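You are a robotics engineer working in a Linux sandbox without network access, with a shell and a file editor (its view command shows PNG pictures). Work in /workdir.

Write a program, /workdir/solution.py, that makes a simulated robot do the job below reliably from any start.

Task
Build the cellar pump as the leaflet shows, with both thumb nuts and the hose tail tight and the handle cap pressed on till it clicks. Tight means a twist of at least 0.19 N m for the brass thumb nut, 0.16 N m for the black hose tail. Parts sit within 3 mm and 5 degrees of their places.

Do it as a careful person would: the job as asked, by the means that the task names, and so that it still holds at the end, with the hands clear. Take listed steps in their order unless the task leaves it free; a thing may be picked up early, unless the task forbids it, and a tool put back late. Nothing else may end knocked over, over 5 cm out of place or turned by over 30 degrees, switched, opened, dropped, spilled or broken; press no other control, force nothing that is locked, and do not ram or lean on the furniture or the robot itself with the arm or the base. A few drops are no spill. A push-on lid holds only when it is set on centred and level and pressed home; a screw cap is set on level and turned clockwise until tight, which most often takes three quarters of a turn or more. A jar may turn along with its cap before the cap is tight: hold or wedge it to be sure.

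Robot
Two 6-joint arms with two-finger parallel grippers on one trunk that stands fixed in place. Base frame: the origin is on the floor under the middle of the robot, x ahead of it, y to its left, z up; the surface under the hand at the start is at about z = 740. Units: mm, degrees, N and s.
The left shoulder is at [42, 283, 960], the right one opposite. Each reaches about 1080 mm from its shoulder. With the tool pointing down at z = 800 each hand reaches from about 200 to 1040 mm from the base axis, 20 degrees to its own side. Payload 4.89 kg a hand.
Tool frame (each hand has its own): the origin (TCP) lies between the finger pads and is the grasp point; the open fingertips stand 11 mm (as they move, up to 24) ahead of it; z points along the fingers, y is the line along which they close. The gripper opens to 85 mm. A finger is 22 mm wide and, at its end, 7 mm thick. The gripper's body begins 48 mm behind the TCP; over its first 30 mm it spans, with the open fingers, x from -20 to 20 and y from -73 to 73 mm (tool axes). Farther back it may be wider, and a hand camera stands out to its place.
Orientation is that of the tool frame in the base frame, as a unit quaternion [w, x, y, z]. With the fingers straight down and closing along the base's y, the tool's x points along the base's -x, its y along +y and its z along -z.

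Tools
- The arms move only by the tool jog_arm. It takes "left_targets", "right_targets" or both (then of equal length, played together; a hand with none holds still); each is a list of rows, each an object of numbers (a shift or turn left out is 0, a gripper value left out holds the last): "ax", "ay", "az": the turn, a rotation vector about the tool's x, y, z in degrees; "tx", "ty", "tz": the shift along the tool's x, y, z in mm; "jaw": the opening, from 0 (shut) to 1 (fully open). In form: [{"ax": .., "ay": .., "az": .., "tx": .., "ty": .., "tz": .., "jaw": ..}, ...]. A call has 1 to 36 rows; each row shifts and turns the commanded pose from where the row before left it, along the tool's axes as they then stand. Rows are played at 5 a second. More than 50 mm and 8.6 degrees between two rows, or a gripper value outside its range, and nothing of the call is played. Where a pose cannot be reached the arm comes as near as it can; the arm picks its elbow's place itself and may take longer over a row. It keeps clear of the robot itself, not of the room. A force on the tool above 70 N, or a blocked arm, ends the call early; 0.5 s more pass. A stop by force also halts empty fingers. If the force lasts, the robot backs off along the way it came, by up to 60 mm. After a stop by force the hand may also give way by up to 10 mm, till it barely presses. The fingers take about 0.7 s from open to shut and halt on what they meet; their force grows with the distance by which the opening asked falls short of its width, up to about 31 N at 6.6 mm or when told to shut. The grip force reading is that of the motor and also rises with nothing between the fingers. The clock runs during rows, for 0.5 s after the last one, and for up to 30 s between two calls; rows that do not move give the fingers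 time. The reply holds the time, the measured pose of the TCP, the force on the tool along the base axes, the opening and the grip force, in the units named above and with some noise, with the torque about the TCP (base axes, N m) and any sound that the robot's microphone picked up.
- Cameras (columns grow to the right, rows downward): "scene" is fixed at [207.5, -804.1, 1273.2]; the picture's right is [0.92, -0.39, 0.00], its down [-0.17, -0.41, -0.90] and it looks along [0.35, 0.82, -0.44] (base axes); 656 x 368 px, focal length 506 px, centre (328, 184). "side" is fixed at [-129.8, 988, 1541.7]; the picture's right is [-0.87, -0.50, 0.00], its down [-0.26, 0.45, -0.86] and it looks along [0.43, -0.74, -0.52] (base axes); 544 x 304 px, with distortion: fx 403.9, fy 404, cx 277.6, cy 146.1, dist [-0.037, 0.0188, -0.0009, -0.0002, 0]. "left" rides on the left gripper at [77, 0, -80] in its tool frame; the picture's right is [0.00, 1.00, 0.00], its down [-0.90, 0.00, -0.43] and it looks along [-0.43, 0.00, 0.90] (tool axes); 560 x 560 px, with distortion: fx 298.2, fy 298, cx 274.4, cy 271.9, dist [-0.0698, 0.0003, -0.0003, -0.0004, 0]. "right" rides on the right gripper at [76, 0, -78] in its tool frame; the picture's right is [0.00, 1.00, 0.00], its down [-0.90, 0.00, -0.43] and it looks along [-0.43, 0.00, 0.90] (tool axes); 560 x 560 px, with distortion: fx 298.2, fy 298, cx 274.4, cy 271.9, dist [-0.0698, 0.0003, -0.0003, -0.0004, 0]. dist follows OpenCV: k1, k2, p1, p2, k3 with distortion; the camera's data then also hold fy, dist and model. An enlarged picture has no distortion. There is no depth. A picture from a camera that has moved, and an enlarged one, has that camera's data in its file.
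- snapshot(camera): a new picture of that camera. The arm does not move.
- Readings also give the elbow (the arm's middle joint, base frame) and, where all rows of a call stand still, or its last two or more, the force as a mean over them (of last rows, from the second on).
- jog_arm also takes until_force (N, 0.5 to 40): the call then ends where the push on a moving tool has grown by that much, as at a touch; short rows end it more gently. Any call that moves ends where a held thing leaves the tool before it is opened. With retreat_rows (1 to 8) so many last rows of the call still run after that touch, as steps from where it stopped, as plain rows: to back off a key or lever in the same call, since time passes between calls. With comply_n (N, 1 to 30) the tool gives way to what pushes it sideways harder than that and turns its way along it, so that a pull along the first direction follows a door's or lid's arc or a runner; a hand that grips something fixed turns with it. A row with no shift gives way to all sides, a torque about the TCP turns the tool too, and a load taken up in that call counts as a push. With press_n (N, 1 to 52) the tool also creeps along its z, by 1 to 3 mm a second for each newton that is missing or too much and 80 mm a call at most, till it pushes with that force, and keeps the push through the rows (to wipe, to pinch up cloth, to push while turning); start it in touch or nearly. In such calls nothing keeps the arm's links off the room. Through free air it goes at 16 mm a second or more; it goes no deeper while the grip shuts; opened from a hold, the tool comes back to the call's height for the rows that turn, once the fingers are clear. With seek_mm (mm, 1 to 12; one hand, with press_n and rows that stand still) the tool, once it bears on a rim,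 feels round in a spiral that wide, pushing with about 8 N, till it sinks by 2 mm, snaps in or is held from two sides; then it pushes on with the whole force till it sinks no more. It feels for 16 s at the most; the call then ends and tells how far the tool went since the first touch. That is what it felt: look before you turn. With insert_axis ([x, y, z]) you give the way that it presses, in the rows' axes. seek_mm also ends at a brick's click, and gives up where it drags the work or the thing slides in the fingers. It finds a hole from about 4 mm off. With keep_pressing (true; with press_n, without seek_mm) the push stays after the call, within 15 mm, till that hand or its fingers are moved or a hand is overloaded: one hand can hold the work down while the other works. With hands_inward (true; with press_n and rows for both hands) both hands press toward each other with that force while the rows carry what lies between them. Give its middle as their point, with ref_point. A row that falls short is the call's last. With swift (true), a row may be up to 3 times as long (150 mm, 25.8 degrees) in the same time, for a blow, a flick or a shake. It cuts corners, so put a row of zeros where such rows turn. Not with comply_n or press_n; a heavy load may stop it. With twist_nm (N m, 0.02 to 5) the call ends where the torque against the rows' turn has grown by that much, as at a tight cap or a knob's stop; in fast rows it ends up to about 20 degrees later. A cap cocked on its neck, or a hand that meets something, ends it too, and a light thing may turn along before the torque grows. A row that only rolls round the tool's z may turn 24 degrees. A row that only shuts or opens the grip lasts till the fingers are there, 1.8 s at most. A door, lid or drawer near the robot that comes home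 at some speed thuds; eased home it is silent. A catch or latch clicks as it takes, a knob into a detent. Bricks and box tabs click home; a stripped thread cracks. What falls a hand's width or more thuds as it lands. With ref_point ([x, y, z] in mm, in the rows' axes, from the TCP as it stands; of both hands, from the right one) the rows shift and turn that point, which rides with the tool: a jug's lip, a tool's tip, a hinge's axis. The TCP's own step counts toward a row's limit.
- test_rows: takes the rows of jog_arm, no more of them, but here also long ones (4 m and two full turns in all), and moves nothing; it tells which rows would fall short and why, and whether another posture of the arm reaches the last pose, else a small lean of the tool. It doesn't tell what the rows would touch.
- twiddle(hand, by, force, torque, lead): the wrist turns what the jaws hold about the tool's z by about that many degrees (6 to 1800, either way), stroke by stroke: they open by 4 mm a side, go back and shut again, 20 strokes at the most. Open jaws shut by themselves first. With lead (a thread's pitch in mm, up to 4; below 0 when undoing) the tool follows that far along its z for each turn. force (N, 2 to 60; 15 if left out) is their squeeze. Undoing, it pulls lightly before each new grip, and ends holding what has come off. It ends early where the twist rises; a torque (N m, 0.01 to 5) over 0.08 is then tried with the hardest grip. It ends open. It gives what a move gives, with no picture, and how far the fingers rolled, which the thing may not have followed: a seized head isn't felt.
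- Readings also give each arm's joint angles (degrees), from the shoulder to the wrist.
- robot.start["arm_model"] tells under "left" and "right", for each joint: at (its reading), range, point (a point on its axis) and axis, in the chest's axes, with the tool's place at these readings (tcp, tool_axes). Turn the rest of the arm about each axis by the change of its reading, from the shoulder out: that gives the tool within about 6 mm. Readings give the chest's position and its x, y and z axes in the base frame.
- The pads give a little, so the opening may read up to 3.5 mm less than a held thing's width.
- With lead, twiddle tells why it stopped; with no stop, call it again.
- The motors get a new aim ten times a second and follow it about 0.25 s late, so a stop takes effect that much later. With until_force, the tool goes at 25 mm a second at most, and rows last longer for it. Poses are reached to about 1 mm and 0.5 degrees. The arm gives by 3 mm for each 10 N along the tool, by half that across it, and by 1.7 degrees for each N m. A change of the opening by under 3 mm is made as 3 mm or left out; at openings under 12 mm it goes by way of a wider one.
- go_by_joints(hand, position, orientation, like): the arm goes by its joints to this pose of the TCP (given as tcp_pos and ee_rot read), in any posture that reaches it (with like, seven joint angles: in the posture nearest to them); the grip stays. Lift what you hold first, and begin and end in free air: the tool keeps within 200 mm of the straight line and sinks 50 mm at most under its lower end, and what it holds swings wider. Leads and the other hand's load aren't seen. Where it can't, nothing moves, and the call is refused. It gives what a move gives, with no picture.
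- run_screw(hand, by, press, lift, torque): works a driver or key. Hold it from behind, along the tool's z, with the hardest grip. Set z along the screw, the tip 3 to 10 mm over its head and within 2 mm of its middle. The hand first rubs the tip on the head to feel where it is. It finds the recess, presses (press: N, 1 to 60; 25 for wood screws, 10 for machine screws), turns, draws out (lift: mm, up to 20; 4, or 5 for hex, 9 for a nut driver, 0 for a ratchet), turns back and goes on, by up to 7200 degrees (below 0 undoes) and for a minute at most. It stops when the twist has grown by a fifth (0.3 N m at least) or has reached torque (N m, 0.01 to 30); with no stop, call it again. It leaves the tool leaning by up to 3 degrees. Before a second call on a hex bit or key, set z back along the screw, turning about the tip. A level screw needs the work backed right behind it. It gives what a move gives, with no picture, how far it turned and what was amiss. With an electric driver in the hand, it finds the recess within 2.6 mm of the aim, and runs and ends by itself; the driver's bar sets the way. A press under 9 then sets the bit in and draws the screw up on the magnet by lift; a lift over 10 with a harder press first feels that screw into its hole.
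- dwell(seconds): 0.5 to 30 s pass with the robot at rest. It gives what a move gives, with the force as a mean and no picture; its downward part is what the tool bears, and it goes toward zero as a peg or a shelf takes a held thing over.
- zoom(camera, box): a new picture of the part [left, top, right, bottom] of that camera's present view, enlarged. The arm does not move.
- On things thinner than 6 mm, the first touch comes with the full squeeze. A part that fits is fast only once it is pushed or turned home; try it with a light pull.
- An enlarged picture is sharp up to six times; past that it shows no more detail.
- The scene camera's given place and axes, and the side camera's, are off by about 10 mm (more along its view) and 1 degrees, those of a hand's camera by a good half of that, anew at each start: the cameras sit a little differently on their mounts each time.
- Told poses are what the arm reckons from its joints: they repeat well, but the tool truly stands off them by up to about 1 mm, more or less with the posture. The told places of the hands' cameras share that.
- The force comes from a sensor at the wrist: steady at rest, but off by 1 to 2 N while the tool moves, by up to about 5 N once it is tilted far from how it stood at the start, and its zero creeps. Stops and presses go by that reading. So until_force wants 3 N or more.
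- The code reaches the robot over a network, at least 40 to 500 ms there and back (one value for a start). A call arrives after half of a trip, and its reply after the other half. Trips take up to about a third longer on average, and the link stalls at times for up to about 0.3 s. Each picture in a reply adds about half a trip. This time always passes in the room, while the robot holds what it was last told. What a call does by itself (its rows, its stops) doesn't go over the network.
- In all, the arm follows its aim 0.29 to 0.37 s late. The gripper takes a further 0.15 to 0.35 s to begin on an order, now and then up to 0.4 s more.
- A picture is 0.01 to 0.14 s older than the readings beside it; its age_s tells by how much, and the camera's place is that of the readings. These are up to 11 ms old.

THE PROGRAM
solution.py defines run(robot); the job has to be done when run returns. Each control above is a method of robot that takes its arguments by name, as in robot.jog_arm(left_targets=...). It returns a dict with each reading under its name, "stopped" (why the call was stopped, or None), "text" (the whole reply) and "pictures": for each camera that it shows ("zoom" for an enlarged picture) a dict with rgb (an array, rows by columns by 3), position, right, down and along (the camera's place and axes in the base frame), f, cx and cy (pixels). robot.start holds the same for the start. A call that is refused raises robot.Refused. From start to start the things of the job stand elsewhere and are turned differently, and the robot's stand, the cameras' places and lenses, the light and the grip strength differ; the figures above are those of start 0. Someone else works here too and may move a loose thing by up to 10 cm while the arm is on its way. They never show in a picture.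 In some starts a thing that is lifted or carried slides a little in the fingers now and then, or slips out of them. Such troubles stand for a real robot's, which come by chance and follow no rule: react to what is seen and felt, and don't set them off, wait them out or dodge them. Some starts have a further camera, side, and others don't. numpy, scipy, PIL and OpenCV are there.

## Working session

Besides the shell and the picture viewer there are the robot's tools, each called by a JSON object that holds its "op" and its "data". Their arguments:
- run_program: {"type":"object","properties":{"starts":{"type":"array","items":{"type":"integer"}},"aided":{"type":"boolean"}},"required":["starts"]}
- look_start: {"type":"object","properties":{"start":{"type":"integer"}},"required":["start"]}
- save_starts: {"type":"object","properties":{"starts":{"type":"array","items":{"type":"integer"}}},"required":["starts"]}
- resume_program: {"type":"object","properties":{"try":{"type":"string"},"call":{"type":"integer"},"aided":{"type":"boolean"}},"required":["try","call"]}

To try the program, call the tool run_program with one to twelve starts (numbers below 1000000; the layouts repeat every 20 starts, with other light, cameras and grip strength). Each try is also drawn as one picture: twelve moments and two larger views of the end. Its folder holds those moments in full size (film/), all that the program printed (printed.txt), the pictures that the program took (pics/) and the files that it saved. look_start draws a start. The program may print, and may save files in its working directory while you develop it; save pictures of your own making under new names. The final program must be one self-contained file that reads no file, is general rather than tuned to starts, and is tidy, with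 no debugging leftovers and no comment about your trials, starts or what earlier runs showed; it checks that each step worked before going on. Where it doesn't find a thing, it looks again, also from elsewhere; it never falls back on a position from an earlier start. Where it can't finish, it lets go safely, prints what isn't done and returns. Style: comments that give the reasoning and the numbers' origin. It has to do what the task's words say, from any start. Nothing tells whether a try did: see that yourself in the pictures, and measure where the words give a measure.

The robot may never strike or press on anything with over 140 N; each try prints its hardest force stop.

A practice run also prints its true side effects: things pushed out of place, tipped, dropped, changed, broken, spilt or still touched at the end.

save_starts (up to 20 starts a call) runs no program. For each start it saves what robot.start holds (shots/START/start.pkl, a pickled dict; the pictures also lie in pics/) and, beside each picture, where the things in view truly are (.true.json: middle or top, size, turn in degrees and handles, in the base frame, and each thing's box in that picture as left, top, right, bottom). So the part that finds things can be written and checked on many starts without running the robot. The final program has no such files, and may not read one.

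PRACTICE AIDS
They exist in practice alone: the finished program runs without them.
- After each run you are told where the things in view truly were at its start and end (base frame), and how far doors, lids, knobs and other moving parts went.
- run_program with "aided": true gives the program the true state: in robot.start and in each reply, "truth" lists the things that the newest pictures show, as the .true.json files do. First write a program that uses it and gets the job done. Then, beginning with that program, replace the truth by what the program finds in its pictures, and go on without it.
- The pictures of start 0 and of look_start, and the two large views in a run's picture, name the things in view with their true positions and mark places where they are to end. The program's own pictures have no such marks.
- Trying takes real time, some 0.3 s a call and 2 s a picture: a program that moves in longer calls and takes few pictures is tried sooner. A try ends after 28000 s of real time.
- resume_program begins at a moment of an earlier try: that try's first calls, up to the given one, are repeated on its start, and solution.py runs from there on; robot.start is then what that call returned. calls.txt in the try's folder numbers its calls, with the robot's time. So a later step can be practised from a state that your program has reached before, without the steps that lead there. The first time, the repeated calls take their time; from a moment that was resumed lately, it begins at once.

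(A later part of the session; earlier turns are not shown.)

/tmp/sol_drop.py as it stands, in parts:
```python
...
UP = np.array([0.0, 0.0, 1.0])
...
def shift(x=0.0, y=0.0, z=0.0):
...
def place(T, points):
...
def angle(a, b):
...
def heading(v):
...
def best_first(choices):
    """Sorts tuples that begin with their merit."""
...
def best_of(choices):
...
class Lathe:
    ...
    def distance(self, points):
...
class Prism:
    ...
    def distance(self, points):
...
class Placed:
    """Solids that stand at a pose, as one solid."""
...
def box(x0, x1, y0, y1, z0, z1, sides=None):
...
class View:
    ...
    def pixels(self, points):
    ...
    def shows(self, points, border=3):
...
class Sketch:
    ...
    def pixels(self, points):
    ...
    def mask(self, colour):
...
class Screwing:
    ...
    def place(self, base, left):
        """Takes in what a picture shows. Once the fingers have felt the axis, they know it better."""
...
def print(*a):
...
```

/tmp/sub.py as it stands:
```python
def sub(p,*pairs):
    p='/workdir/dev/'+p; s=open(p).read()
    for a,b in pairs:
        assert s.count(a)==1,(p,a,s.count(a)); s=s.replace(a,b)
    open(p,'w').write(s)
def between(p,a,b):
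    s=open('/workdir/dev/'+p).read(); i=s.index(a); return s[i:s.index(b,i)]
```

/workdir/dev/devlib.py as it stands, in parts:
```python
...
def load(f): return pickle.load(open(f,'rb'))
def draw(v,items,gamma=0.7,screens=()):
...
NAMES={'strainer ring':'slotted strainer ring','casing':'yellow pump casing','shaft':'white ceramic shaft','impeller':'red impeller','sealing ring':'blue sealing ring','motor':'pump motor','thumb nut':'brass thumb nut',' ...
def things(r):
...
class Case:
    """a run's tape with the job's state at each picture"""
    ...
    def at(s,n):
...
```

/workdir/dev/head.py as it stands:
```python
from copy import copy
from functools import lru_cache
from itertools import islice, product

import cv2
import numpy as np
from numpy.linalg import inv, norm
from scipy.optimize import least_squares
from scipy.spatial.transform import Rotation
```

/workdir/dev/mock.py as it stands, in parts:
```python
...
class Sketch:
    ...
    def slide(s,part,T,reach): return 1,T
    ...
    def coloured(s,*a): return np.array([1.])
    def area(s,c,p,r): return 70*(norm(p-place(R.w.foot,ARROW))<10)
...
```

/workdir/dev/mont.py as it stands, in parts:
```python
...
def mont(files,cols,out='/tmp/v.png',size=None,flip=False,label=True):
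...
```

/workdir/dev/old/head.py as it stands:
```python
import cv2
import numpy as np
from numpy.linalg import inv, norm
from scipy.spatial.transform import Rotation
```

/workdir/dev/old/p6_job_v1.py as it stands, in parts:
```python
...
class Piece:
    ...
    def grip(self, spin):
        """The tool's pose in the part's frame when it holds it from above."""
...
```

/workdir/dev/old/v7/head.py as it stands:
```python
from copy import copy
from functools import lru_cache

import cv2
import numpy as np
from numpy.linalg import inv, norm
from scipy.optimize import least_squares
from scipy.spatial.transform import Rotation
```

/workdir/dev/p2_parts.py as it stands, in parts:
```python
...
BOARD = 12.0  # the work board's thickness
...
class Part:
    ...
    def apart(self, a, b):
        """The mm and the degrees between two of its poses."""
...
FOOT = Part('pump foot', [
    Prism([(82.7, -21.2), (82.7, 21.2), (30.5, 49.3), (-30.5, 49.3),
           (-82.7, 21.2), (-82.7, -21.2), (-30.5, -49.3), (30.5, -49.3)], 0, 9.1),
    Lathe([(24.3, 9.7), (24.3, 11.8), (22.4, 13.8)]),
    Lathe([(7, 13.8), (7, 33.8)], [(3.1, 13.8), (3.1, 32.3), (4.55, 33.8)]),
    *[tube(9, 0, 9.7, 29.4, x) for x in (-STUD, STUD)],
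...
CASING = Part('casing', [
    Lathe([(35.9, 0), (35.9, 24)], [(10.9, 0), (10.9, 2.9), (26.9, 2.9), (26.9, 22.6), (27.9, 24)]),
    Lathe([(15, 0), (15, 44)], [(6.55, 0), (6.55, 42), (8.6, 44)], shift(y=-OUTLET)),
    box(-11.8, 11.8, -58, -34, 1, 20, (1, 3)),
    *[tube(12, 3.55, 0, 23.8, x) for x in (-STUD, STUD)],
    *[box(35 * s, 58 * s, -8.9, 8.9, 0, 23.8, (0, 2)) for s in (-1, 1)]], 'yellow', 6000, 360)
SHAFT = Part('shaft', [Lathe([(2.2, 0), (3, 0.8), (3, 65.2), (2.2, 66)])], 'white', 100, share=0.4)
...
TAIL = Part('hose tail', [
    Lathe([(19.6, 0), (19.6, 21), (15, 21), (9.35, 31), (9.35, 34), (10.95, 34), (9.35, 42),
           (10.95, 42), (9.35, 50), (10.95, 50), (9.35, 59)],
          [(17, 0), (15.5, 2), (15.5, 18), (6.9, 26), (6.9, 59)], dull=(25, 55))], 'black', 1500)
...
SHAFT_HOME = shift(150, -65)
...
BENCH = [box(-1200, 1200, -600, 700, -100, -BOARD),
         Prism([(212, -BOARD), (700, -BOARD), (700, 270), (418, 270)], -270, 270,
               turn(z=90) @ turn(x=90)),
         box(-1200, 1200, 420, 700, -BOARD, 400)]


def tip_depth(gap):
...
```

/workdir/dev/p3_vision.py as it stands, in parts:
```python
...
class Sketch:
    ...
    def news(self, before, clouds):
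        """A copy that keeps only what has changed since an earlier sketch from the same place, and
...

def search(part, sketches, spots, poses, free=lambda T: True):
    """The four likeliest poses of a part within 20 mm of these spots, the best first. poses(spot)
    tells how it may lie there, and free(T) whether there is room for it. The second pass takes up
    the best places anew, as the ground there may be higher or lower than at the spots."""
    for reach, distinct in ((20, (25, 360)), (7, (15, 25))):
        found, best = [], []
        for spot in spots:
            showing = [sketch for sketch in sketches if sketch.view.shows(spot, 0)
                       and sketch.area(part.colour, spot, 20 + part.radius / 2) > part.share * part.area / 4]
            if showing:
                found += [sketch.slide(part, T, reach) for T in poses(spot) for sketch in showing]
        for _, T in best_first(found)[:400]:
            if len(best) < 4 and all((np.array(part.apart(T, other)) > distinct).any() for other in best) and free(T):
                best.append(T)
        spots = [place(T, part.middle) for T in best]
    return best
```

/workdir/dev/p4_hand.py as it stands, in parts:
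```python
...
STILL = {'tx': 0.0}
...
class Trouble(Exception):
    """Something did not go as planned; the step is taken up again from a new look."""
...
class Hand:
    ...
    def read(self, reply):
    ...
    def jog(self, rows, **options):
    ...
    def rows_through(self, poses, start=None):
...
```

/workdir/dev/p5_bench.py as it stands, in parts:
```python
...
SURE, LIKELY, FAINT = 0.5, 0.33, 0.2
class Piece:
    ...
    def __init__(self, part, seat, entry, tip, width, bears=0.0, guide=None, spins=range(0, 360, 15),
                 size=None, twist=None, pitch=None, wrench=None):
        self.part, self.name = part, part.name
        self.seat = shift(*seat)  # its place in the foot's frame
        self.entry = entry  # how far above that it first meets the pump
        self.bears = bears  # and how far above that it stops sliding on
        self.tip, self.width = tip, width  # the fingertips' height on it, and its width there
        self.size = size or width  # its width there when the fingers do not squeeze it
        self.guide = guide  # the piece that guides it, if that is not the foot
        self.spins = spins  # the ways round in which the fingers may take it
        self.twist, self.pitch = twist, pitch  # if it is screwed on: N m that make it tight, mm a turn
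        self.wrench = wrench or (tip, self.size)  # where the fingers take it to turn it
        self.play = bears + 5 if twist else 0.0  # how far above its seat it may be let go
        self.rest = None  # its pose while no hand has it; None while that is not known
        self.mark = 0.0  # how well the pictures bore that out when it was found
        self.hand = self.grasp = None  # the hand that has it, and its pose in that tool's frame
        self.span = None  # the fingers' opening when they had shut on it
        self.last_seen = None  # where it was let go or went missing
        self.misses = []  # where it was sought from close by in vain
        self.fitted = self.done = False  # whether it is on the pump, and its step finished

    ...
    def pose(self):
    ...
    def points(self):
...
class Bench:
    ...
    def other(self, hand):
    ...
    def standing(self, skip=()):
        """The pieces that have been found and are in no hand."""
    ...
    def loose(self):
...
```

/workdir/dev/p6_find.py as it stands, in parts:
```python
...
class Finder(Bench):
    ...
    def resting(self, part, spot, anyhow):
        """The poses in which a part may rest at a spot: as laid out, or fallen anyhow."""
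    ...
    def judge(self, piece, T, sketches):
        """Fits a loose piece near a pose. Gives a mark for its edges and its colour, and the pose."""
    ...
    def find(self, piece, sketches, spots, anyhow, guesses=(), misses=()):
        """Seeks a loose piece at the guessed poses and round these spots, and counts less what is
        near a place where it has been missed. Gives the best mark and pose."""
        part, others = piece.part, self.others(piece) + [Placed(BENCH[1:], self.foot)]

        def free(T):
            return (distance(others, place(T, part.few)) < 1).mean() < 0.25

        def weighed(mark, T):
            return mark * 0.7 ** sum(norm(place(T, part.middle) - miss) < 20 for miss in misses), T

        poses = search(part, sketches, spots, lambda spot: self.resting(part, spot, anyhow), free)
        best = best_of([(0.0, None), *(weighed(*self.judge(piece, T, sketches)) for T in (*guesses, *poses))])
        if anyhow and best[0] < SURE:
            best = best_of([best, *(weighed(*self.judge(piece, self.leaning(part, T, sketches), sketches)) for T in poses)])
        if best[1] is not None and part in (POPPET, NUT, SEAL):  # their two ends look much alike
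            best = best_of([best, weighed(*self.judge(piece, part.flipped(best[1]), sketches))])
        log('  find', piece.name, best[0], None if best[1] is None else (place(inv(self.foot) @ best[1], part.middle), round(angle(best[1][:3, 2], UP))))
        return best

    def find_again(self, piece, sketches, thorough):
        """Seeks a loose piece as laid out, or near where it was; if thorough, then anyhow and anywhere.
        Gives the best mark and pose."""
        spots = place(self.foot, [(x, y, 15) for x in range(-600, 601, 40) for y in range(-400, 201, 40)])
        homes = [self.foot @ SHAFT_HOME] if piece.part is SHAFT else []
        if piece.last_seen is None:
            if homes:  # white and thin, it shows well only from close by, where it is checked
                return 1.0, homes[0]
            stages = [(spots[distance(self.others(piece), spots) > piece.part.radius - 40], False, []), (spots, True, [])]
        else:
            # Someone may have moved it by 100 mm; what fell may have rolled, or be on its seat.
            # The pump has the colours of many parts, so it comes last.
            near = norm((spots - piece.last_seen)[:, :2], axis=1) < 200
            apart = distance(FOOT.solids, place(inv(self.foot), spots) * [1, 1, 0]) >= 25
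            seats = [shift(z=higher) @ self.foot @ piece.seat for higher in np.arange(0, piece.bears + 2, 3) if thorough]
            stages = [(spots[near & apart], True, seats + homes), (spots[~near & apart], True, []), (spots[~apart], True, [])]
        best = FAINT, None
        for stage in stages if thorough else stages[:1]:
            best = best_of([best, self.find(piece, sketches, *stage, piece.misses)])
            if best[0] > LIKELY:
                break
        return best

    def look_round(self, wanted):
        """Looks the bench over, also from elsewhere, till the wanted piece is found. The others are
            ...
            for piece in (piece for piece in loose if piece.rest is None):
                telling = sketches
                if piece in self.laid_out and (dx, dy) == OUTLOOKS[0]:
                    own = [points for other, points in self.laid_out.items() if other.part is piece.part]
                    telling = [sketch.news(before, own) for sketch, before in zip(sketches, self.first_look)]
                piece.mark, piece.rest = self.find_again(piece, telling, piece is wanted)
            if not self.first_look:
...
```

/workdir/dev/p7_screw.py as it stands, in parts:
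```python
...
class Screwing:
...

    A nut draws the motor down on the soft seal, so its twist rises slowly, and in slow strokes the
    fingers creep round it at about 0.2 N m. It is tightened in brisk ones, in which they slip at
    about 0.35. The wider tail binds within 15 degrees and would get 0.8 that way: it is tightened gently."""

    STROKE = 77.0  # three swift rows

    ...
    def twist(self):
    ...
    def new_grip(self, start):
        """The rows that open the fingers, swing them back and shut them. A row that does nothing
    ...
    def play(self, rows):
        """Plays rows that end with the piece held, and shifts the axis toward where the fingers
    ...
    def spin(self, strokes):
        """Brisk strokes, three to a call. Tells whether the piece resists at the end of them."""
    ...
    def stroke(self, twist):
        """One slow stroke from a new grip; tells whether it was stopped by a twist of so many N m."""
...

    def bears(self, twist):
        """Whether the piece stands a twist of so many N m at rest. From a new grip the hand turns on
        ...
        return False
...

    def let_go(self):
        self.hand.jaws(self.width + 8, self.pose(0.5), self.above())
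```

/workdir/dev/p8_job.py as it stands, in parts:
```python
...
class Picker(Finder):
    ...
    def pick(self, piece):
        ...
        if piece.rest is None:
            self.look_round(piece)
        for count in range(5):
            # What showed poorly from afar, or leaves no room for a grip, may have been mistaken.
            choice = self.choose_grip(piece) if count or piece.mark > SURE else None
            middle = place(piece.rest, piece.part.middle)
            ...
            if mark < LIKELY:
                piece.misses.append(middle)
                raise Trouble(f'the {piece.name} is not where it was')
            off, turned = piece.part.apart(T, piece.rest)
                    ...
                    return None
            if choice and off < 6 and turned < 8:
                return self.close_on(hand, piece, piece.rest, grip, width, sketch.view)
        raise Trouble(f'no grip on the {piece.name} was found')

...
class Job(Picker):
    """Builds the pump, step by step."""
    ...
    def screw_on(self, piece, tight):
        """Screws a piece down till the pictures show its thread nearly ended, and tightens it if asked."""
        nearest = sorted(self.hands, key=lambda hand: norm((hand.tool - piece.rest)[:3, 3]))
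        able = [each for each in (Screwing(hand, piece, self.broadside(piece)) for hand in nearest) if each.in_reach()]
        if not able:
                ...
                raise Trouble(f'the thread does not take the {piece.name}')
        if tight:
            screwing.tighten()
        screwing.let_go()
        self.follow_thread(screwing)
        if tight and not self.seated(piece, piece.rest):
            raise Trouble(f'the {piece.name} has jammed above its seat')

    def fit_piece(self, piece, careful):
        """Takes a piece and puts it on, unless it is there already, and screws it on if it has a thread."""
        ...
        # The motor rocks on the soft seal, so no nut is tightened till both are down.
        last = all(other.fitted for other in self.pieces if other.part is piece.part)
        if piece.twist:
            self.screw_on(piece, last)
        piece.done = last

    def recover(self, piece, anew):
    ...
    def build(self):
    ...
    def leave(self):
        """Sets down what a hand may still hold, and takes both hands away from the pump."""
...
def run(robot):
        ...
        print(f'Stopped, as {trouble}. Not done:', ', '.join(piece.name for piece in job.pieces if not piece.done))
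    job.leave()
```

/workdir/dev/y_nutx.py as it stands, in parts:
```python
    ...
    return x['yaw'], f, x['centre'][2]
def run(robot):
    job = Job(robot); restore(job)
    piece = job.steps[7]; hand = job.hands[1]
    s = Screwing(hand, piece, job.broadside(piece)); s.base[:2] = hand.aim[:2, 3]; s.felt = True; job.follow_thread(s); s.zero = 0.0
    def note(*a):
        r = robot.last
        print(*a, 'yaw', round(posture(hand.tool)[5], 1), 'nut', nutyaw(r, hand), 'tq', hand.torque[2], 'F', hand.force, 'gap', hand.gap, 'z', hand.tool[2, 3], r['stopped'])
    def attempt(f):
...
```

```bash
cd /workdir; cat > dev/t_find.py <<'EOF'
"""first overview of recorded runs with the present code: t_find.py RUN... (all pieces; PARTS=tail,poppet to restrict the print)"""
exec(open('/workdir/dev/devlib.py').read())
import os
def log(*a): pass
def err(c,p,T,n=0):
    if T is None: return 'NONE'
    m=place(T,p.part.middle+[0,-23.5*(p.part is CASING),0]); th=[x for k in (n,0) for x in things(c.t[k][2]) if x['name']==NAMES[p.name]] if 'truth' in c.t[0][2] else []
    if not th: return str(m)
    x=min(th,key=lambda x:norm(x['centre']-m)); e=norm(x['centre']-m)
    return f"e{e:.0f}{'!!!' if e>10 else ''}"
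def overviews(c):
    ns=[n for n,(name,kw,r) in enumerate(c.t) if name=='zoom' and kw['camera']=='right' and list(kw['box'])==[10,10,330,330] and n in c.st and c.st[n]['job'].get('foot') is not None]
    return ns
def sketches(c,n0):
    sk=[]
    for n in range(n0,n0+4):
        job,hand,v=c.at(n); sk.append(Sketch(v,hand))
    return job,sk
if __name__=='__main__':
  for run in sys.argv[1:]:
    c=Case(run); ns=overviews(c)
    if not ns: print(run,'no overview'); continue
    n0=ns[0]; job,sk=sketches(c,n0); out=[]
    for p in job.pieces: p.rest=p.last_seen=p.hand=None; p.fitted=False; p.misses=[]
    t0=time.process_time()
    for p in sorted(job.loose(),key=lambda p:-p.part.area):
        m,p.rest=job.find_again(p,sk,False)
        out.append(f"{p.name.split()[-1][:4]} {m:.2f} {err(c,p,p.rest,n0)}")
    print(run,n0,'|'.join(out),f'{time.process_time()-t0:.0f}s',flush=True)
EOF
(python3 dev/t_find.py 016_start0 016_start10 016_start19 016_start3 018_start1 018_start11 018_start13 018_start16 018_start2 018_start5 > /tmp/f1.txt 2>&1 &
python3 dev/t_find.py 021_start24 021_start26 021_start27 021_start28 022_start6 022_start7 022_start8 022_start9 023_start30 023_start32 023_start36 023_start39 > /tmp/f2.txt 2>&1; wait); cat /tmp/f1.txt /tmp/f2.txt
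```

```text
016_start0 41 casi 0.67 e1|moto 0.54 e2|cap 0.56 e3|impe 0.59 e1|tail 0.59 e1|ring 0.76 e2|ring 0.73 e1|nut 0.88 e2|nut 0.72 e2|popp 0.46 e1|shaf 1.00 e1 38s
016_start10 41 casi 0.66 e1|moto 0.45 e2|cap 0.57 e2|impe 0.59 e1|tail 0.58 e1|ring 0.70 e1|ring 0.61 e4|nut 0.64 e1|nut 0.59 e2|popp 0.26 e1|shaf 1.00 e1 28s
016_start19 41 casi 0.68 e3|moto 0.48 e1|cap 0.63 e3|impe 0.64 e2|tail 0.51 e1|ring 0.74 e2|ring 0.68 e3|nut 0.71 e2|nut 0.68 e3|popp 0.46 e1|shaf 1.00 e1 28s
016_start3 41 casi 0.70 e1|moto 0.52 e0|cap 0.60 e2|impe 0.61 e1|tail 0.63 e1|ring 0.74 e1|ring 0.71 e1|nut 0.75 e1|nut 0.73 e1|popp 0.41 e1|shaf 1.00 e1 26s
018_start1 41 casi 0.64 e1|moto 0.49 e2|cap 0.57 e1|impe 0.63 e1|tail 0.54 e1|ring 0.76 e1|ring 0.74 e1|nut 0.71 e1|nut 0.66 e1|popp 0.28 e2|shaf 1.00 e1 31s
018_start11 41 casi 0.67 e2|moto 0.51 e1|cap 0.58 e3|impe 0.68 e0|tail 0.53 e1|ring 0.70 e1|ring 0.68 e1|nut 0.65 e1|nut 0.63 e1|popp 0.46 e0|shaf 1.00 e2 35s
018_start13 41 casi 0.70 e1|moto 0.50 e1|cap 0.60 e1|impe 0.66 e0|tail 0.74 e2|ring 0.76 e1|ring 0.62 e2|nut 0.65 e0|nut 0.60 e0|popp 0.51 e1|shaf 1.00 e1 39s
018_start16 39 casi 0.67 e1|moto 0.47 e1|cap 0.52 e2|impe 0.56 e1|tail 0.46 e2|ring 0.73 e1|ring 0.63 e2|nut 0.72 e1|nut 0.64 e1|popp 0.38 e1|shaf 1.00 e0 38s
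018_start2 41 casi 0.68 e0|moto 0.51 e2|cap 0.64 e1|impe 0.63 e1|tail 0.62 e2|ring 0.72 e1|ring 0.72 e1|nut 0.75 e1|nut 0.71 e1|popp 0.37 e1|shaf 1.00 e1 29s
018_start5 41 casi 0.67 e1|moto 0.54 e1|cap 0.56 e2|impe 0.60 e2|tail 0.60 e1|ring 0.68 e1|ring 0.64 e2|nut 0.75 e1|nut 0.68 e2|popp 0.47 e1|shaf 1.00 e1 28s
021_start24 41 casi 0.74 e1|moto 0.50 e1|cap 0.60 e2|impe 0.59 e0|tail 0.69 e5|ring 0.71 e0|ring 0.70 e1|nut 0.74 e1|nut 0.66 e1|popp 0.38 e1|shaf 1.00 e1 41s
021_start26 41 casi 0.70 e1|moto 0.53 e1|cap 0.59 e1|impe 0.55 e1|tail 0.57 e4|ring 0.72 e0|ring 0.75 e0|nut 0.77 e1|nut 0.66 e1|popp 0.52 e1|shaf 1.00 e1 29s
021_start27 41 casi 0.60 e1|moto 0.53 e1|cap 0.53 e2|impe 0.61 e2|tail 0.58 e2|ring 0.68 e2|ring 0.71 e1|nut 0.76 e2|nut 0.69 e2|popp 0.48 e1|shaf 1.00 e1 27s
021_start28 41 casi 0.69 e1|moto 0.46 e1|cap 0.58 e1|impe 0.68 e1|tail 0.56 e2|ring 0.74 e1|ring 0.75 e1|nut 0.67 e1|nut 0.65 e1|popp 0.39 e1|shaf 1.00 e1 27s
022_start6 39 casi 0.66 e1|moto 0.51 e1|cap 0.57 e1|impe 0.60 e1|tail 0.65 e1|ring 0.70 e1|ring 0.74 e0|nut 0.73 e1|nut 0.71 e1|popp 0.49 e1|shaf 1.00 e0 32s
022_start7 41 casi 0.67 e1|moto 0.50 e1|cap 0.61 e1|impe 0.62 e1|tail 0.58 e1|ring 0.75 e1|ring 0.72 e1|nut 0.76 e1|nut 0.66 e1|popp 0.48 e1|shaf 1.00 e1 38s
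022_start8 41 casi 0.70 e1|moto 0.50 e1|cap 0.64 e2|impe 0.67 e1|tail 0.58 e2|ring 0.72 e1|ring 0.74 e1|nut 0.70 e1|nut 0.68 e1|popp 0.36 e1|shaf 1.00 e1 40s
022_start9 41 casi 0.70 e1|moto 0.50 e1|cap 0.64 e2|impe 0.61 e1|tail 0.59 e2|ring 0.73 e0|ring 0.72 e0|nut 0.76 e0|nut 0.73 e1|popp 0.34 e1|shaf 1.00 e0 38s
023_start30 41 casi 0.67 e1|moto 0.47 e2|cap 0.56 e1|impe 0.63 e1|tail 0.57 e1|ring 0.67 e2|ring 0.68 e1|nut 0.67 e1|nut 0.59 e1|popp 0.27 e1|shaf 1.00 e0 27s
023_start32 41 casi 0.59 e0|moto 0.55 e2|cap 0.56 e2|impe 0.56 e2|tail 0.48 e1|ring 0.68 e2|ring 0.74 e1|nut 0.74 e2|nut 0.64 e2|popp 0.48 e2|shaf 1.00 e1 28s
023_start36 41 casi 0.65 e1|moto 0.49 e2|cap 0.54 e1|impe 0.56 e2|tail 0.47 e467!!!|ring 0.73 e1|ring 0.65 e1|nut 0.72 e1|nut 0.71 e1|popp 0.33 e1|shaf 1.00 e1 33s
023_start39 41 casi 0.67 e2|moto 0.51 e2|cap 0.60 e3|impe 0.61 e3|tail 0.23 e533!!!|ring 0.70 e2|ring 0.70 e1|nut 0.76 e3|nut 0.70 e3|popp 0.50 e2|shaf 1.00 e1 34s
```

```bash
cd /workdir; cat > /tmp/t2.py <<'EOF'
import sys; sys.argv=['x']
__name__='lib'
exec(open('/workdir/dev/t_find.py').read())
ims=[]
for run in ('023_start39','023_start36'):
    c=Case(run); job,sk=sketches(c,41); tail=job.steps[10]
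    true=np.array([x for x in things(c.t[0][2]) if x['name']=='black hose tail'][0]['centre'],float)
    print(run,true,place(inv(job.foot),true))
    for s in sk:
        if not s.view.shows(true): continue
        print(' area',s.area('black',true,20+TAIL.radius/2), TAIL.share*TAIL.area/4, 'grain',s.view.grain)
        spot=place(job.foot,np.r_[np.round(place(inv(job.foot),true)[:2]/40)*40,15])
        res=best_first([s.slide(TAIL,T,20) for T in job.resting(TAIL,spot,False)])
        for m,T in res[:4]: print('  ',round(float(m),3),place(T,TAIL.middle),round(angle(T[:3,2],UP)),round(heading(T[:3,2])),s.coloured(TAIL,T).item(), 'judge',job.judge(tail,T,sk)[0])
        u=s.pixels(true).astype(int); sl=np.s_[max(0,u[1]-50):u[1]+50,max(0,u[0]-50):u[0]+50]
        a=draw(s.view,[(TAIL.solids,res[0][1])]); U=s.view.pixels(true).astype(int)
        ims+=[a[max(0,U[1]-70):U[1]+70,max(0,U[0]-70):U[0]+70],(s.smooth[sl][...,::-1]*255).astype(np.uint8),np.dstack([s.mask('black')[sl]*255]*3).astype(np.uint8),np.dstack([np.clip(s.maps.max(0)[sl]*400,0,255)]*3).astype(np.uint8)]
        print('  hsv',s.hsv[u[1],u[0]])
mont(ims,4,size=300)
EOF
python3 /tmp/t2.py
```

```text
023_start39 [ 573. -305.  761.] [ 310.03 -137.57    8.4 ]
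 area 2956.962067771974 300.0 grain 1.5142648220062256
   0.332 [ 574.13 -303.07  769.04] 68 -15 1.0 judge 0.5157739840319503
   0.316 [ 574.53 -303.78  763.15] 90 -15 1.0 judge 0.5435082886581631
   0.229 [ 574.16 -299.91  769.04] 68 0 1.0 judge 0.5143651881163807
   0.217 [ 574.14 -317.28  772.2 ] 90 -120 1.0 judge 0.13049866430861654
  hsv [240.     0.09   0.45]
023_start36 [ 691. -388.  769.] [343.47 -17.84  16.6 ]
 area 2.4698799307122683 300.0 grain 1.7505871057510376
   0.053 [ 695.44 -409.29  765.07] 108 180 0.20000000298023224 judge 0.02565890578736263
   0.041 [ 714.15 -410.84  768.49] 90 180 0.20000000298023224 judge 0.04579339740458046
   0.041 [ 724.96 -416.    772.  ] 90 -90 0.2438596487045288 judge 0.0408124479490258
   0.039 [ 712.35 -396.02  780.84] 68 -90 0.20000000298023224 judge 0.04970909334246577
  hsv [42.44  0.23  0.91]
```

View /tmp/v.png

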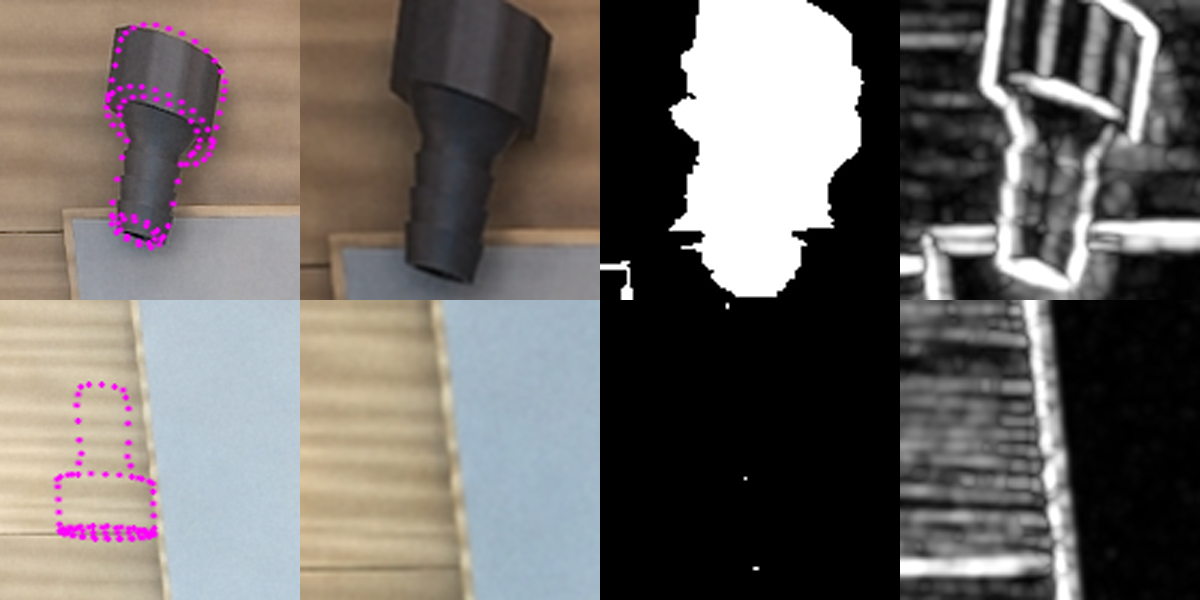

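```bash
cd /workdir; cat > /tmp/t3.py <<'EOF'
import sys; sys.argv=['x']
__name__='lib'
exec(open('/workdir/dev/t_find.py').read())
ims=[]
for run in ('023_start39','023_start36'):
    c=Case(run); job,sk=sketches(c,41); job,_,_=c.at(47); tail=job.steps[10]
    for p in job.pieces:
        if p.part.area<=TAIL.area: p.rest=None
    others=job.others(tail)+[Placed(BENCH[1:],job.foot)]
    free=lambda T:(distance(others, place(T, TAIL.few)) < 1).mean() < 0.25
    spots = place(job.foot, [(x, y, 15) for x in range(-600, 601, 40) for y in range(-400, 201, 40)])
    spots=spots[distance(job.others(tail), spots) > TAIL.radius - 40]
    found=[]; part=TAIL
    for spot in spots:
        showing = [sketch for sketch in sk if sketch.view.shows(spot, 0) and sketch.area(part.colour, spot, 20 + part.radius / 2) > part.share * part.area / 4]
        if showing: found += [(*sketch.slide(part, T, 20),sketch) for T in job.resting(part,spot,False) for sketch in showing]
    best=[]
    for k,(m,T,s) in enumerate(best_first(found)[:3000]):
        if len(best)<10 and all((np.array(part.apart(T, o)) > (25,360)).any() for o in best) and free(T):
            best.append(T); j,T2=job.judge(tail,T,sk); print(run,k,round(float(m),2),place(inv(job.foot)@T,TAIL.middle),round(angle(T[:3,2],UP)),'judge',round(j,2),place(inv(job.foot)@T2,TAIL.middle),(distance(others, place(T2, TAIL.few)) < 1).mean())
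            a=draw(s.view,[(TAIL.solids,T)]); U=s.view.pixels(place(T,TAIL.middle)).astype(int); ims.append(a[max(0,U[1]-70):U[1]+70,max(0,U[0]-70):U[0]+70])
    while len(ims)%10: ims.append(np.zeros((50,50,3),np.uint8))
mont(ims,5,size=240)
EOF
python3 /tmp/t3.py
```

```text
023_start39 3 0.39 [-153.28  128.7    29.5 ] 0 judge 0.23 [-151.61  128.9    29.43] 0.0
023_start39 8 0.36 [160.31  20.45  19.6 ] 90 judge 0.18 [159.28  19.43  19.69] 0.17543859649122806
023_start39 10 0.36 [-621.48   58.94    7.6 ] 90 judge 0.38 [-625.69   56.83   10.5 ] 0.0
023_start39 11 0.35 [-181.92 -103.18   29.5 ] 180 judge 0.25 [-178.67 -101.66   30.37] 0.0
023_start39 14 0.34 [-64.76  -5.32  19.6 ] 90 judge 0.29 [-65.09  -7.92  19.58] 0.24561403508771928
023_start39 16 0.34 [64.09 -3.37 19.6 ] 90 judge 0.26 [62.31 -3.35 18.02] 0.21052631578947367
023_start39 19 0.33 [-111.04  111.23   29.5 ] 180 judge 0.22 [-111.7   112.11   29.46] 0.0
023_start39 22 0.33 [ 308.11 -136.43   16.44] 68 judge 0.52 [ 308.54 -137.85   13.18] 0.0
023_start39 29 0.32 [-25.46 213.97  28.44] 68 judge 0.34 [-26.61 210.66  33.44] 0.0
023_start39 31 0.32 [-613.63   -0.77    6.01] 108 judge 0.33 [-611.57   -2.63    7.11] 0.0
023_start36 0 0.44 [ 414.74 -112.86    6.01] 108 judge 0.44 [ 414.12 -112.89    5.23] 0.0
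023_start36 1 0.4 [-179.18 -128.9    29.5 ] 180 judge 0.28 [-175.99 -130.48   30.38] 0.0
023_start36 7 0.37 [-62.21 215.67  28.44] 68 judge 0.47 [-61.91 213.48  30.03] 0.0
023_start36 11 0.34 [312.44 158.84  18.01] 108 judge 0.0 [312.44 158.84  18.01] 0.10526315789473684
023_start36 12 0.34 [-611.31   -1.94    6.01] 108 judge 0.33 [-609.44   -3.29    7.38] 0.0
023_start36 17 0.33 [64.5  -2.66 19.6 ] 90 judge 0.28 [64.34 -1.28 19.63] 0.24561403508771928
023_start36 18 0.33 [ 73.07 215.68  28.44] 68 judge 0.35 [ 66.71 214.72  28.68] 0.0
023_start36 20 0.32 [-131.37  125.77   19.6 ] 90 judge 0.17 [-134.22  125.78   19.52] 0.0
023_start36 25 0.32 [-626.04   57.79    7.6 ] 90 judge 0.33 [-630.89   56.34   10.37] 0.0
023_start36 27 0.32 [120.74 215.67  28.44] 68 judge 0.31 [132.78 213.9   31.11] 0.0
```

View /tmp/v.png

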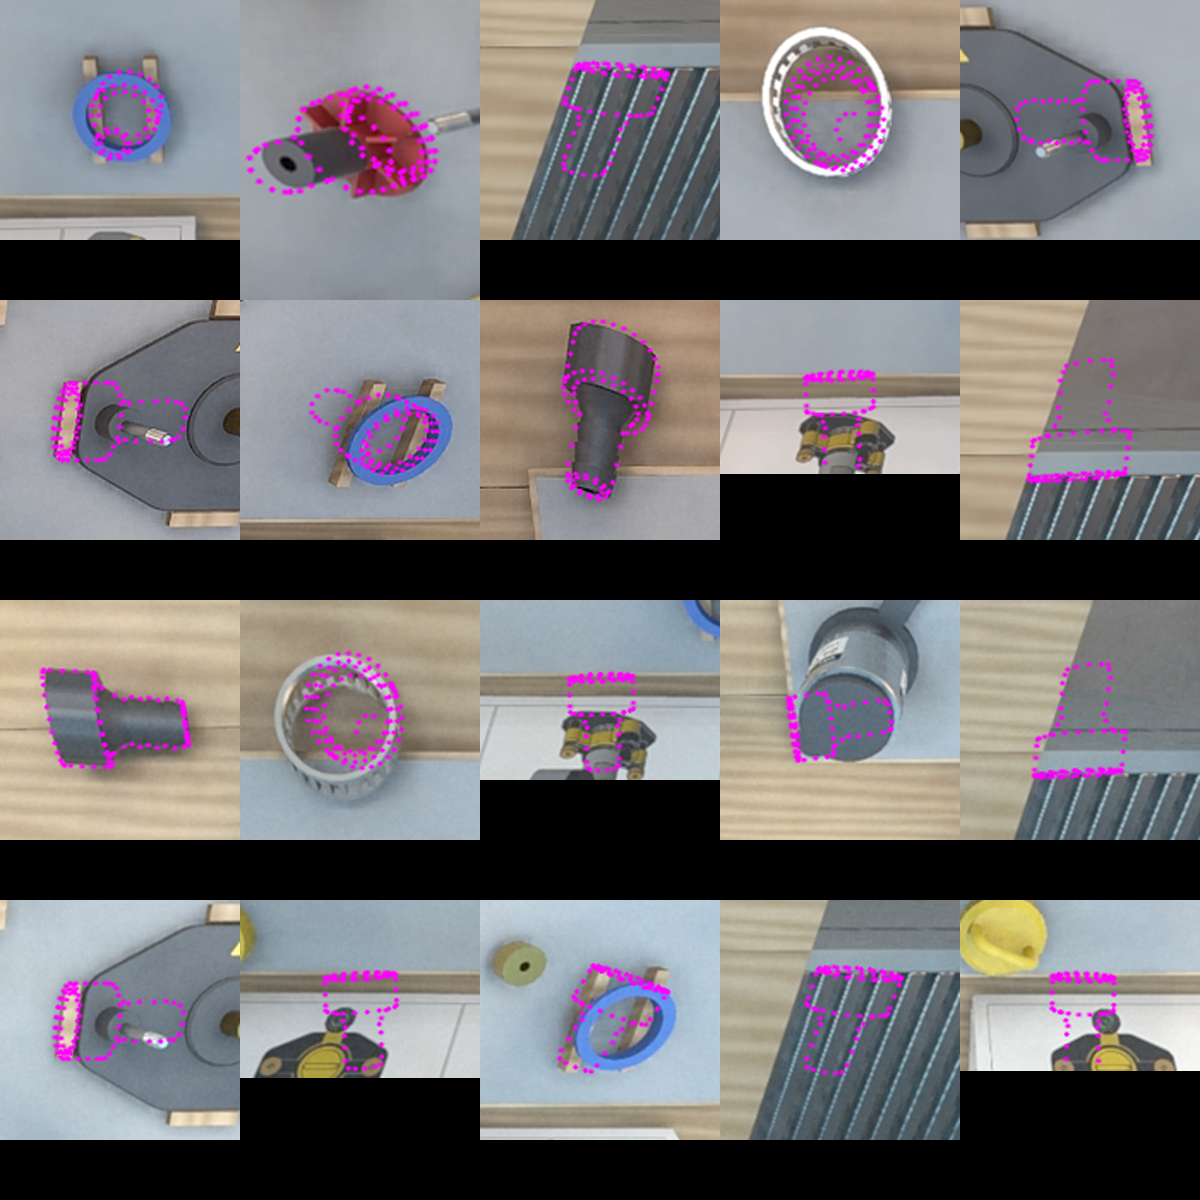

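```bash
cd /workdir; mv dev/y_nutx.py dev/old/; cp dev/p3_vision.py dev/p6_find.py dev/p7_screw.py dev/p8_job.py /tmp/; cat > /tmp/e.py <<'EOF'
exec(open('/workdir/dev/sub.py').read())
s=open('/workdir/dev/p3_vision.py').read()
i=s.index('def search(')
s=s[:i]+'''def search(part, sketches, spots, poses, free=lambda T: True):
    """The likeliest poses of a part within 20 mm of these spots. poses(spot) tells how it may lie
    there, and free(T) whether there is room for it."""
    def best(spots, reach, distinct, most):
        found, kept = [], []
        for spot in spots:
            showing = [sketch for sketch in sketches if sketch.view.shows(spot, 0)
                       and sketch.area(part.colour, spot, 20 + part.radius / 2) > part.share * part.area / 4]
            if showing:
                found += [sketch.slide(part, T, reach) for T in poses(spot) for sketch in showing]
        for mark, T in best_first(found)[:600]:
            if len(kept) == most or kept and mark < 0.6 * kept[0][0]:
                break
            if all((np.array(part.apart(T, other)) > distinct).any() for _, other in kept) and free(T):
                kept.append((mark, T))
        return [T for _, T in kept]

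    # Each place is taken up anew, as the ground there may be higher or lower than at the spots.
    return [T for rank, first in enumerate(best(spots, 20, (25, 360), 9))
            for T in best([place(first, part.middle)], 7, (15, 25), max(1, 3 - rank))]
'''
open('/workdir/dev/p3_vision.py','w').write(s)

sub('p2_parts.py',
('''         box(-1200, 1200, 420, 700, -BOARD, 400)]
''','''         box(-1200, 1200, 420, 700, -BOARD, 400)]
LEAFLET = box(-270, 270, 200, 700, -BOARD, 400)  # its drawings are easily taken for parts
'''))
sub('p6_find.py',
("self.others(piece) + [Placed(BENCH[1:], self.foot)]","self.others(piece) + [Placed([LEAFLET], self.foot)]"),
(between('p6_find.py','    def find_again(','    def look_round('),
'''    def find_again(self, piece, sketches, news, thorough):
        """Seeks a loose piece as laid out, or near where it was; if thorough, then anyhow and anywhere.
        `news` are the sketches without what cannot be this piece. Gives the best mark and pose."""
        spots = place(self.foot, [(x, y, 15) for x in range(-600, 601, 40) for y in range(-400, 201, 40)])
        homes = [self.foot @ SHAFT_HOME] if piece.part is SHAFT else []
        as_laid = sketches, spots[distance(self.others(piece), spots) > piece.part.radius - 40], False, []
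        if piece.last_seen is None:
            if homes:  # white and thin, it shows well only from close by, where it is checked
                return 1.0, homes[0]
            stages = [as_laid, (sketches, spots, True, [])]
        else:
            # Someone may have moved it by 100 mm; what fell may have rolled, or be on its seat. What
            # was missed may never have been there. The pump has the colours of many parts, so it comes last.
            near = norm((spots - piece.last_seen)[:, :2], axis=1) < 200
            apart = distance(FOOT.solids, place(inv(self.foot), spots) * [1, 1, 0]) >= 25
            seats = [shift(z=higher) @ self.foot @ piece.seat for higher in np.arange(0, piece.bears + 2, 3) if thorough]
            stages = [(news, spots[near & apart], True, seats + homes), (news, spots[~near & apart], True, []),
                      *[as_laid] * bool(piece.misses), (news, spots[~apart], True, [])]
        best = FAINT, None
        for stage in stages if thorough else stages[:1]:
            best = best_of([best, self.find(piece, *stage, piece.misses)])
            if best[0] > LIKELY:
                break
        return best

'''),
('''                telling = sketches
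''','''                news = sketches
'''),
("                    telling = [sketch.news(","                    news = [sketch.news("),
("self.find_again(piece, telling, piece is wanted)","self.find_again(piece, sketches, news, piece is wanted)"),
)
sub('p8_job.py',
('''            self.look_round(piece)
        for count in range(5):
''','''            self.look_round(piece)
        piece.misses.append(place(piece.rest, piece.part.middle))  # unless the fingers get there
        for count in range(5):
'''),
('''                piece.misses.append(middle)
''',''),
('''            if choice and off < 6 and turned < 8:
''','''            if choice and off < 6 and turned < 8:
                piece.misses.pop()
'''),
('''        """Screws a piece down till the pictures show its thread nearly ended, and tightens it if asked."""
''','''        """Screws a piece down till the pictures show its thread nearly ended, and tightens it if asked.
        Tells whether it was felt to be tight."""
'''),
('''        if tight:
            screwing.tighten()
        screwing.let_go()
''','''        felt_tight = tight and screwing.tighten()
        screwing.let_go()
'''),
('''has jammed above its seat')
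''','''has jammed above its seat')
        return felt_tight
'''),
('''        last = all(other.fitted for other in self.pieces if other.part is piece.part)
        if piece.twist:
            self.screw_on(piece, last)
        piece.done = last
''','''        last = all(other.fitted for other in self.pieces if other.part is piece.part)
        piece.done = self.screw_on(piece, last) if piece.twist else True
'''),
(between('p8_job.py','def run(robot):','    job.leave()'),'''def run(robot):
    job = Job(robot)
    try:
        job.build()
    except (Trouble, robot.Refused) as trouble:
        print(f'Stopped, as {trouble}.')
'''),
('''    job.leave()''','''    job.leave()
    left = [piece.name + ' (on, but not felt to be tight)' * piece.fitted for piece in job.pieces if not piece.done]
    print('Not done: ' + ', '.join(left) + '.' if left else 'The pump is built.')'''),
)
sub('p5_bench.py',("self.misses = []  # where it was sought from close by in vain","self.misses = []  # where a hand went for it in vain"))
sub('p7_screw.py',
('''    A nut draws the motor down on the soft seal, so its twist rises slowly, and in slow strokes the
    fingers creep round it at about 0.2 N m. It is tightened in brisk ones, in which they slip at
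    about 0.35. The wider tail binds within 15 degrees and would get 0.8 that way: it is tightened gently."""
''','''    A nut draws the motor down on the soft seal, so its twist rises slowly, and in slow strokes the
    fingers creep round it too soon. It is tightened in brisk ones, in which they slip at about
    0.011 N m for each newton of the grip. The wider tail binds within 15 degrees and would get
    0.8 N m that way: it is tightened gently."""
'''),
(between('p7_screw.py','    def bears(','    def let_go('),
'''    def probe(self, enough):
        """The most twist that the piece is felt to stand, up to about `enough` N m. From a new grip the
        hand turns on by a few degrees at a time, over one of the twelve corners, on which the fingers
        hold best. It does not pause, as they creep under load."""
        self.play(self.new_grip(self.hand.aim) + [STILL])
        turned = most = 0
        while turned < 45 and most <= enough:
            turned += 2 if self.twist() > 0.12 else 4
            self.hand.jog(self.hand.rows_through([self.pose(turned / self.STROKE)]))
            most = max(most, self.twist())
            log('  probe', turned, self.twist(), self.hand.force)
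        return most

    def tighten(self):
        """Turns on till the twist is more than that asked by four times the sensor's noise, or by twice
        that where weak fingers have long given no more. Tells whether it got so far."""
        tight, bound = self.piece.twist, 0
        for count in range(14):
            # Slipping fingers may end a brisk stroke between two corners, where they feel nothing.
            binds = self.stroke(tight) if self.gentle else (self.spin(3) or count > 2)
            if binds:
                enough = tight + (0.06 if bound < 2 else 0.03)
                most = self.twist() if self.twist() > enough else self.probe(enough)
                bound += most > 0.12
                if most > enough or bound == 6:
                    return most > enough
        raise Trouble(f'the {self.piece.name} turns without binding')

'''))
EOF
python3 /tmp/e.py; sed -i 's/job.find_again(p,sk,False)/job.find_again(p,sk,sk,False)/' dev/t_find.py
cat > dev/t_refind.py <<'EOF'
"""re-runs every later overview and every close look of recorded aided runs: t_refind.py RUN..."""
import sys; runs=sys.argv[1:]
__name__='lib'
exec(open('/workdir/dev/t_find.py').read())
import re
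for run in runs:
    c=Case(run); ns=overviews(c); job,first=sketches(c,ns[0]); job,_,_=c.at(min(n for n in c.st if n>ns[0]+3)); laid={p:p.points() for p in job.standing()}
    lines=[(int(m[1]),m[2],float(m[3])) for m in re.finditer(r'#(\d+) \d+s +find ([a-z ]+) ([\d.]+)',open(glob.glob(f'/workdir/runs/{run}*/log.txt')[0]).read())]
    out=[]
    for n in sorted({n for n,_,_ in lines}):
        if n==ns[0]+3: continue
        name=[x for k,x,_ in lines if k==n]; old=[m for k,_,m in lines if k==n]; t0=time.process_time()
        if n-3 in ns:
            job,sk=sketches(c,n-3); job.first_look,job.laid_out=first,laid
            lost=[p for p in job.steps if p.rest is None and not p.hand]
            if not lost: continue
            p=lost[0]; calls=[]
            def ov(*a):
                if calls: raise Trouble('again')
                calls.append(1); return sk
            job.overview=ov
            try: job.look_round(p)
            except Trouble: pass
            out.append(f"\n  OV{n} {p.name} {p.mark:.2f} {err(c,p,p.rest,n)} (was {max(m for k,x,m in lines if k==n and x==p.name):.2f}) {time.process_time()-t0:.0f}s\n")
        else:
            job,hand,v=c.at(n); ps=[p for p in job.pieces if p.name==name[0] and p.rest is not None and not p.fitted]
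            p=min(ps,key=lambda p:norm(v.pixels(place(p.rest,p.part.middle))-v.size/2))
            m,T=job.find(p,[Sketch(v,hand)],[place(p.rest,p.part.middle)],p.last_seen is not None,[p.rest])
            e=err(c,p,T,n)
            if abs(m-old[0])>0.04 or '!' in e: out.append(f"{n} {p.name} {m:.2f} {e} (was {old[0]:.2f}) {time.process_time()-t0:.0f}s |")
    print(run,*out,flush=True)
EOF
(python3 dev/t_find.py 023_start36 023_start39 016_start10 018_start1 018_start16 023_start30 023_start32 > /tmp/f1.txt 2>&1 &
python3 dev/t_refind.py 023_start36 023_start39 023_start30 021_start26 > /tmp/f2.txt 2>&1; wait); cat /tmp/f1.txt /tmp/f2.txt
```

```text
023_start36 41 casi 0.65 e1|moto 0.49 e2|cap 0.54 e1|impe 0.56 e2|tail 0.44 e1|ring 0.73 e1|ring 0.65 e1|nut 0.72 e1|nut 0.71 e1|popp 0.33 e1|shaf 1.00 e1 32s
023_start39 41 casi 0.67 e2|moto 0.51 e2|cap 0.60 e3|impe 0.61 e3|tail 0.54 e2|ring 0.70 e2|ring 0.70 e1|nut 0.76 e3|nut 0.70 e3|popp 0.50 e2|shaf 1.00 e1 31s
016_start10 41 casi 0.66 e1|moto 0.45 e2|cap 0.57 e2|impe 0.59 e1|tail 0.58 e1|ring 0.70 e1|ring 0.61 e4|nut 0.64 e1|nut 0.59 e2|popp 0.26 e1|shaf 1.00 e1 32s
018_start1 41 casi 0.64 e1|moto 0.49 e2|cap 0.57 e1|impe 0.63 e1|tail 0.54 e1|ring 0.76 e1|ring 0.74 e1|nut 0.71 e1|nut 0.66 e1|popp 0.28 e2|shaf 1.00 e1 30s
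018_start16 39 casi 0.67 e1|moto 0.47 e1|cap 0.52 e2|impe 0.56 e1|tail 0.46 e2|ring 0.73 e1|ring 0.63 e2|nut 0.72 e1|nut 0.64 e1|popp 0.38 e1|shaf 1.00 e0 34s
023_start30 41 casi 0.67 e1|moto 0.47 e2|cap 0.56 e1|impe 0.63 e1|tail 0.57 e1|ring 0.67 e2|ring 0.68 e1|nut 0.67 e1|nut 0.59 e1|popp 0.27 e1|shaf 1.00 e0 32s
023_start32 41 casi 0.59 e0|moto 0.55 e2|cap 0.56 e2|impe 0.56 e2|tail 0.48 e1|ring 0.68 e2|ring 0.74 e1|nut 0.74 e2|nut 0.64 e2|popp 0.48 e2|shaf 1.00 e1 30s
023_start36 
  OV69 casing 0.64 e1 (was 0.64) 23s
 257 hose tail 0.39 e462!!! (was 0.39) 0s | 259 hose tail 0.12 e459!!! (was 0.24) 0s | 
  OV265 hose tail 0.34 e1 (was 0.34) 13s
 268 hose tail 0.38 e462!!! (was 0.46) 0s | 270 hose tail 0.07 e463!!! (was 0.24) 0s | 
  OV276 hose tail 0.44 e1 (was 0.42) 26s
 279 hose tail 0.55 e381!!! (was 0.55) 2s | 282 hose tail 0.20 e398!!! (was 0.20) 3s | 
  OV288 hose tail 0.57 e983!!! (was 0.57) 14s
 291 hose tail 0.48 e1013!!! (was 0.48) 2s | 293 hose tail 0.44 e1032!!! (was 0.44) 1s | 295 hose tail 0.28 e1024!!! (was 0.32) 1s | 
  OV301 hose tail 0.43 e1 (was 0.44) 20s
 304 hose tail 0.45 e307!!! (was 0.17) 2s | 
  OV310 hose tail 0.43 e1 (was 0.31) 25s
 313 hose tail 0.54 e381!!! (was 0.54) 3s | 316 hose tail 0.19 e397!!! (was 0.19) 3s | 
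  OV322 hose tail 0.43 e1 (was 0.28) 24s
 325 hose tail 0.37 e301!!! (was 0.17) 3s | 
  OV331 hose tail 0.44 e1 (was 0.22) 27s
 334 hose tail 0.40 e462!!! (was 0.44) 0s | 336 hose tail 0.10 e463!!! (was 0.24) 0s |
023_start39 1500 hose tail 0.03 e531!!! (was 0.08) 0s | 
  OV1506 hose tail 0.49 e2 (was 0.49) 11s

023_start30
021_start26 
  OV144 motor 0.35 e10 (was 0.28) 27s
 147 motor 0.20 e337!!! (was 0.15) 9s | 
  OV153 motor 0.34 e9 (was 0.27) 39s
 156 motor 0.23 e250!!! (was 0.12) 12s | 
  OV162 motor 0.49 e1 (was 0.20) 16s
 
  OV167 motor 0.39 e893!!! (was 0.27) 47s
 170 motor 0.37 e857!!! (was 0.33) 3s | 
  OV176 motor 0.34 e10 (was 0.40) 29s
 179 motor 0.41 e907!!! (was 0.27) 3s | 
  OV185 motor 0.38 e885!!! (was 0.32) 10s
 188 motor 0.33 e867!!! (was 0.21) 5s |
```

```bash
cd /workdir; cat > /tmp/t4.py <<'EOF'
import sys; sys.argv=['x']
__name__='lib'
exec(open('/workdir/dev/t_find.py').read())
ims=[]
for run,ns,k in (('023_start36',(257,279,291,293,304,313,325),10),('021_start26',(170,179,188),5),('023_start39',(1509,1511),10)):
    c=Case(run)
    for n in ns:
        job,hand,v=c.at(n); p=job.steps[k]
        m,T=job.find(p,[Sketch(v,hand)],[place(p.rest,p.part.middle)],p.last_seen is not None,[p.rest])
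        a=draw(v,[(p.part.solids,T)]); cv2.putText(a,f'{n} {m:.2f}',(5,40),0,1.3,(0,0,255),3); ims.append(a); print(n,m,place(inv(job.foot)@T,p.part.middle))
mont(ims,4,size=330)
EOF
python3 /tmp/t4.py
```

```text
257 0.38889616120050796 [-57.16 212.49  28.88]
279 0.5452145225188205 [-31.79   5.37  77.73]
291 0.47984737562884244 [-648.46  188.94   16.68]
293 0.43663820478488347 [-661.97  214.02    8.24]
304 0.4451498142946074 [42.81 -0.08 77.16]
313 0.535176098041002 [-31.81   5.62  77.66]
325 0.3741610740252163 [48.83 -3.38 78.16]
170 0.3691488209557099 [-588.72   43.98   38.35]
179 0.40767295972467693 [-639.7    61.83   29.78]
188 0.3332222496235465 [-593.67   -1.26   16.71]
1509 0.5504159498925635 [ 307.74 -140.35    9.43]
1511 0.5895853761213994 [ 307.62 -140.35    8.1 ]
```

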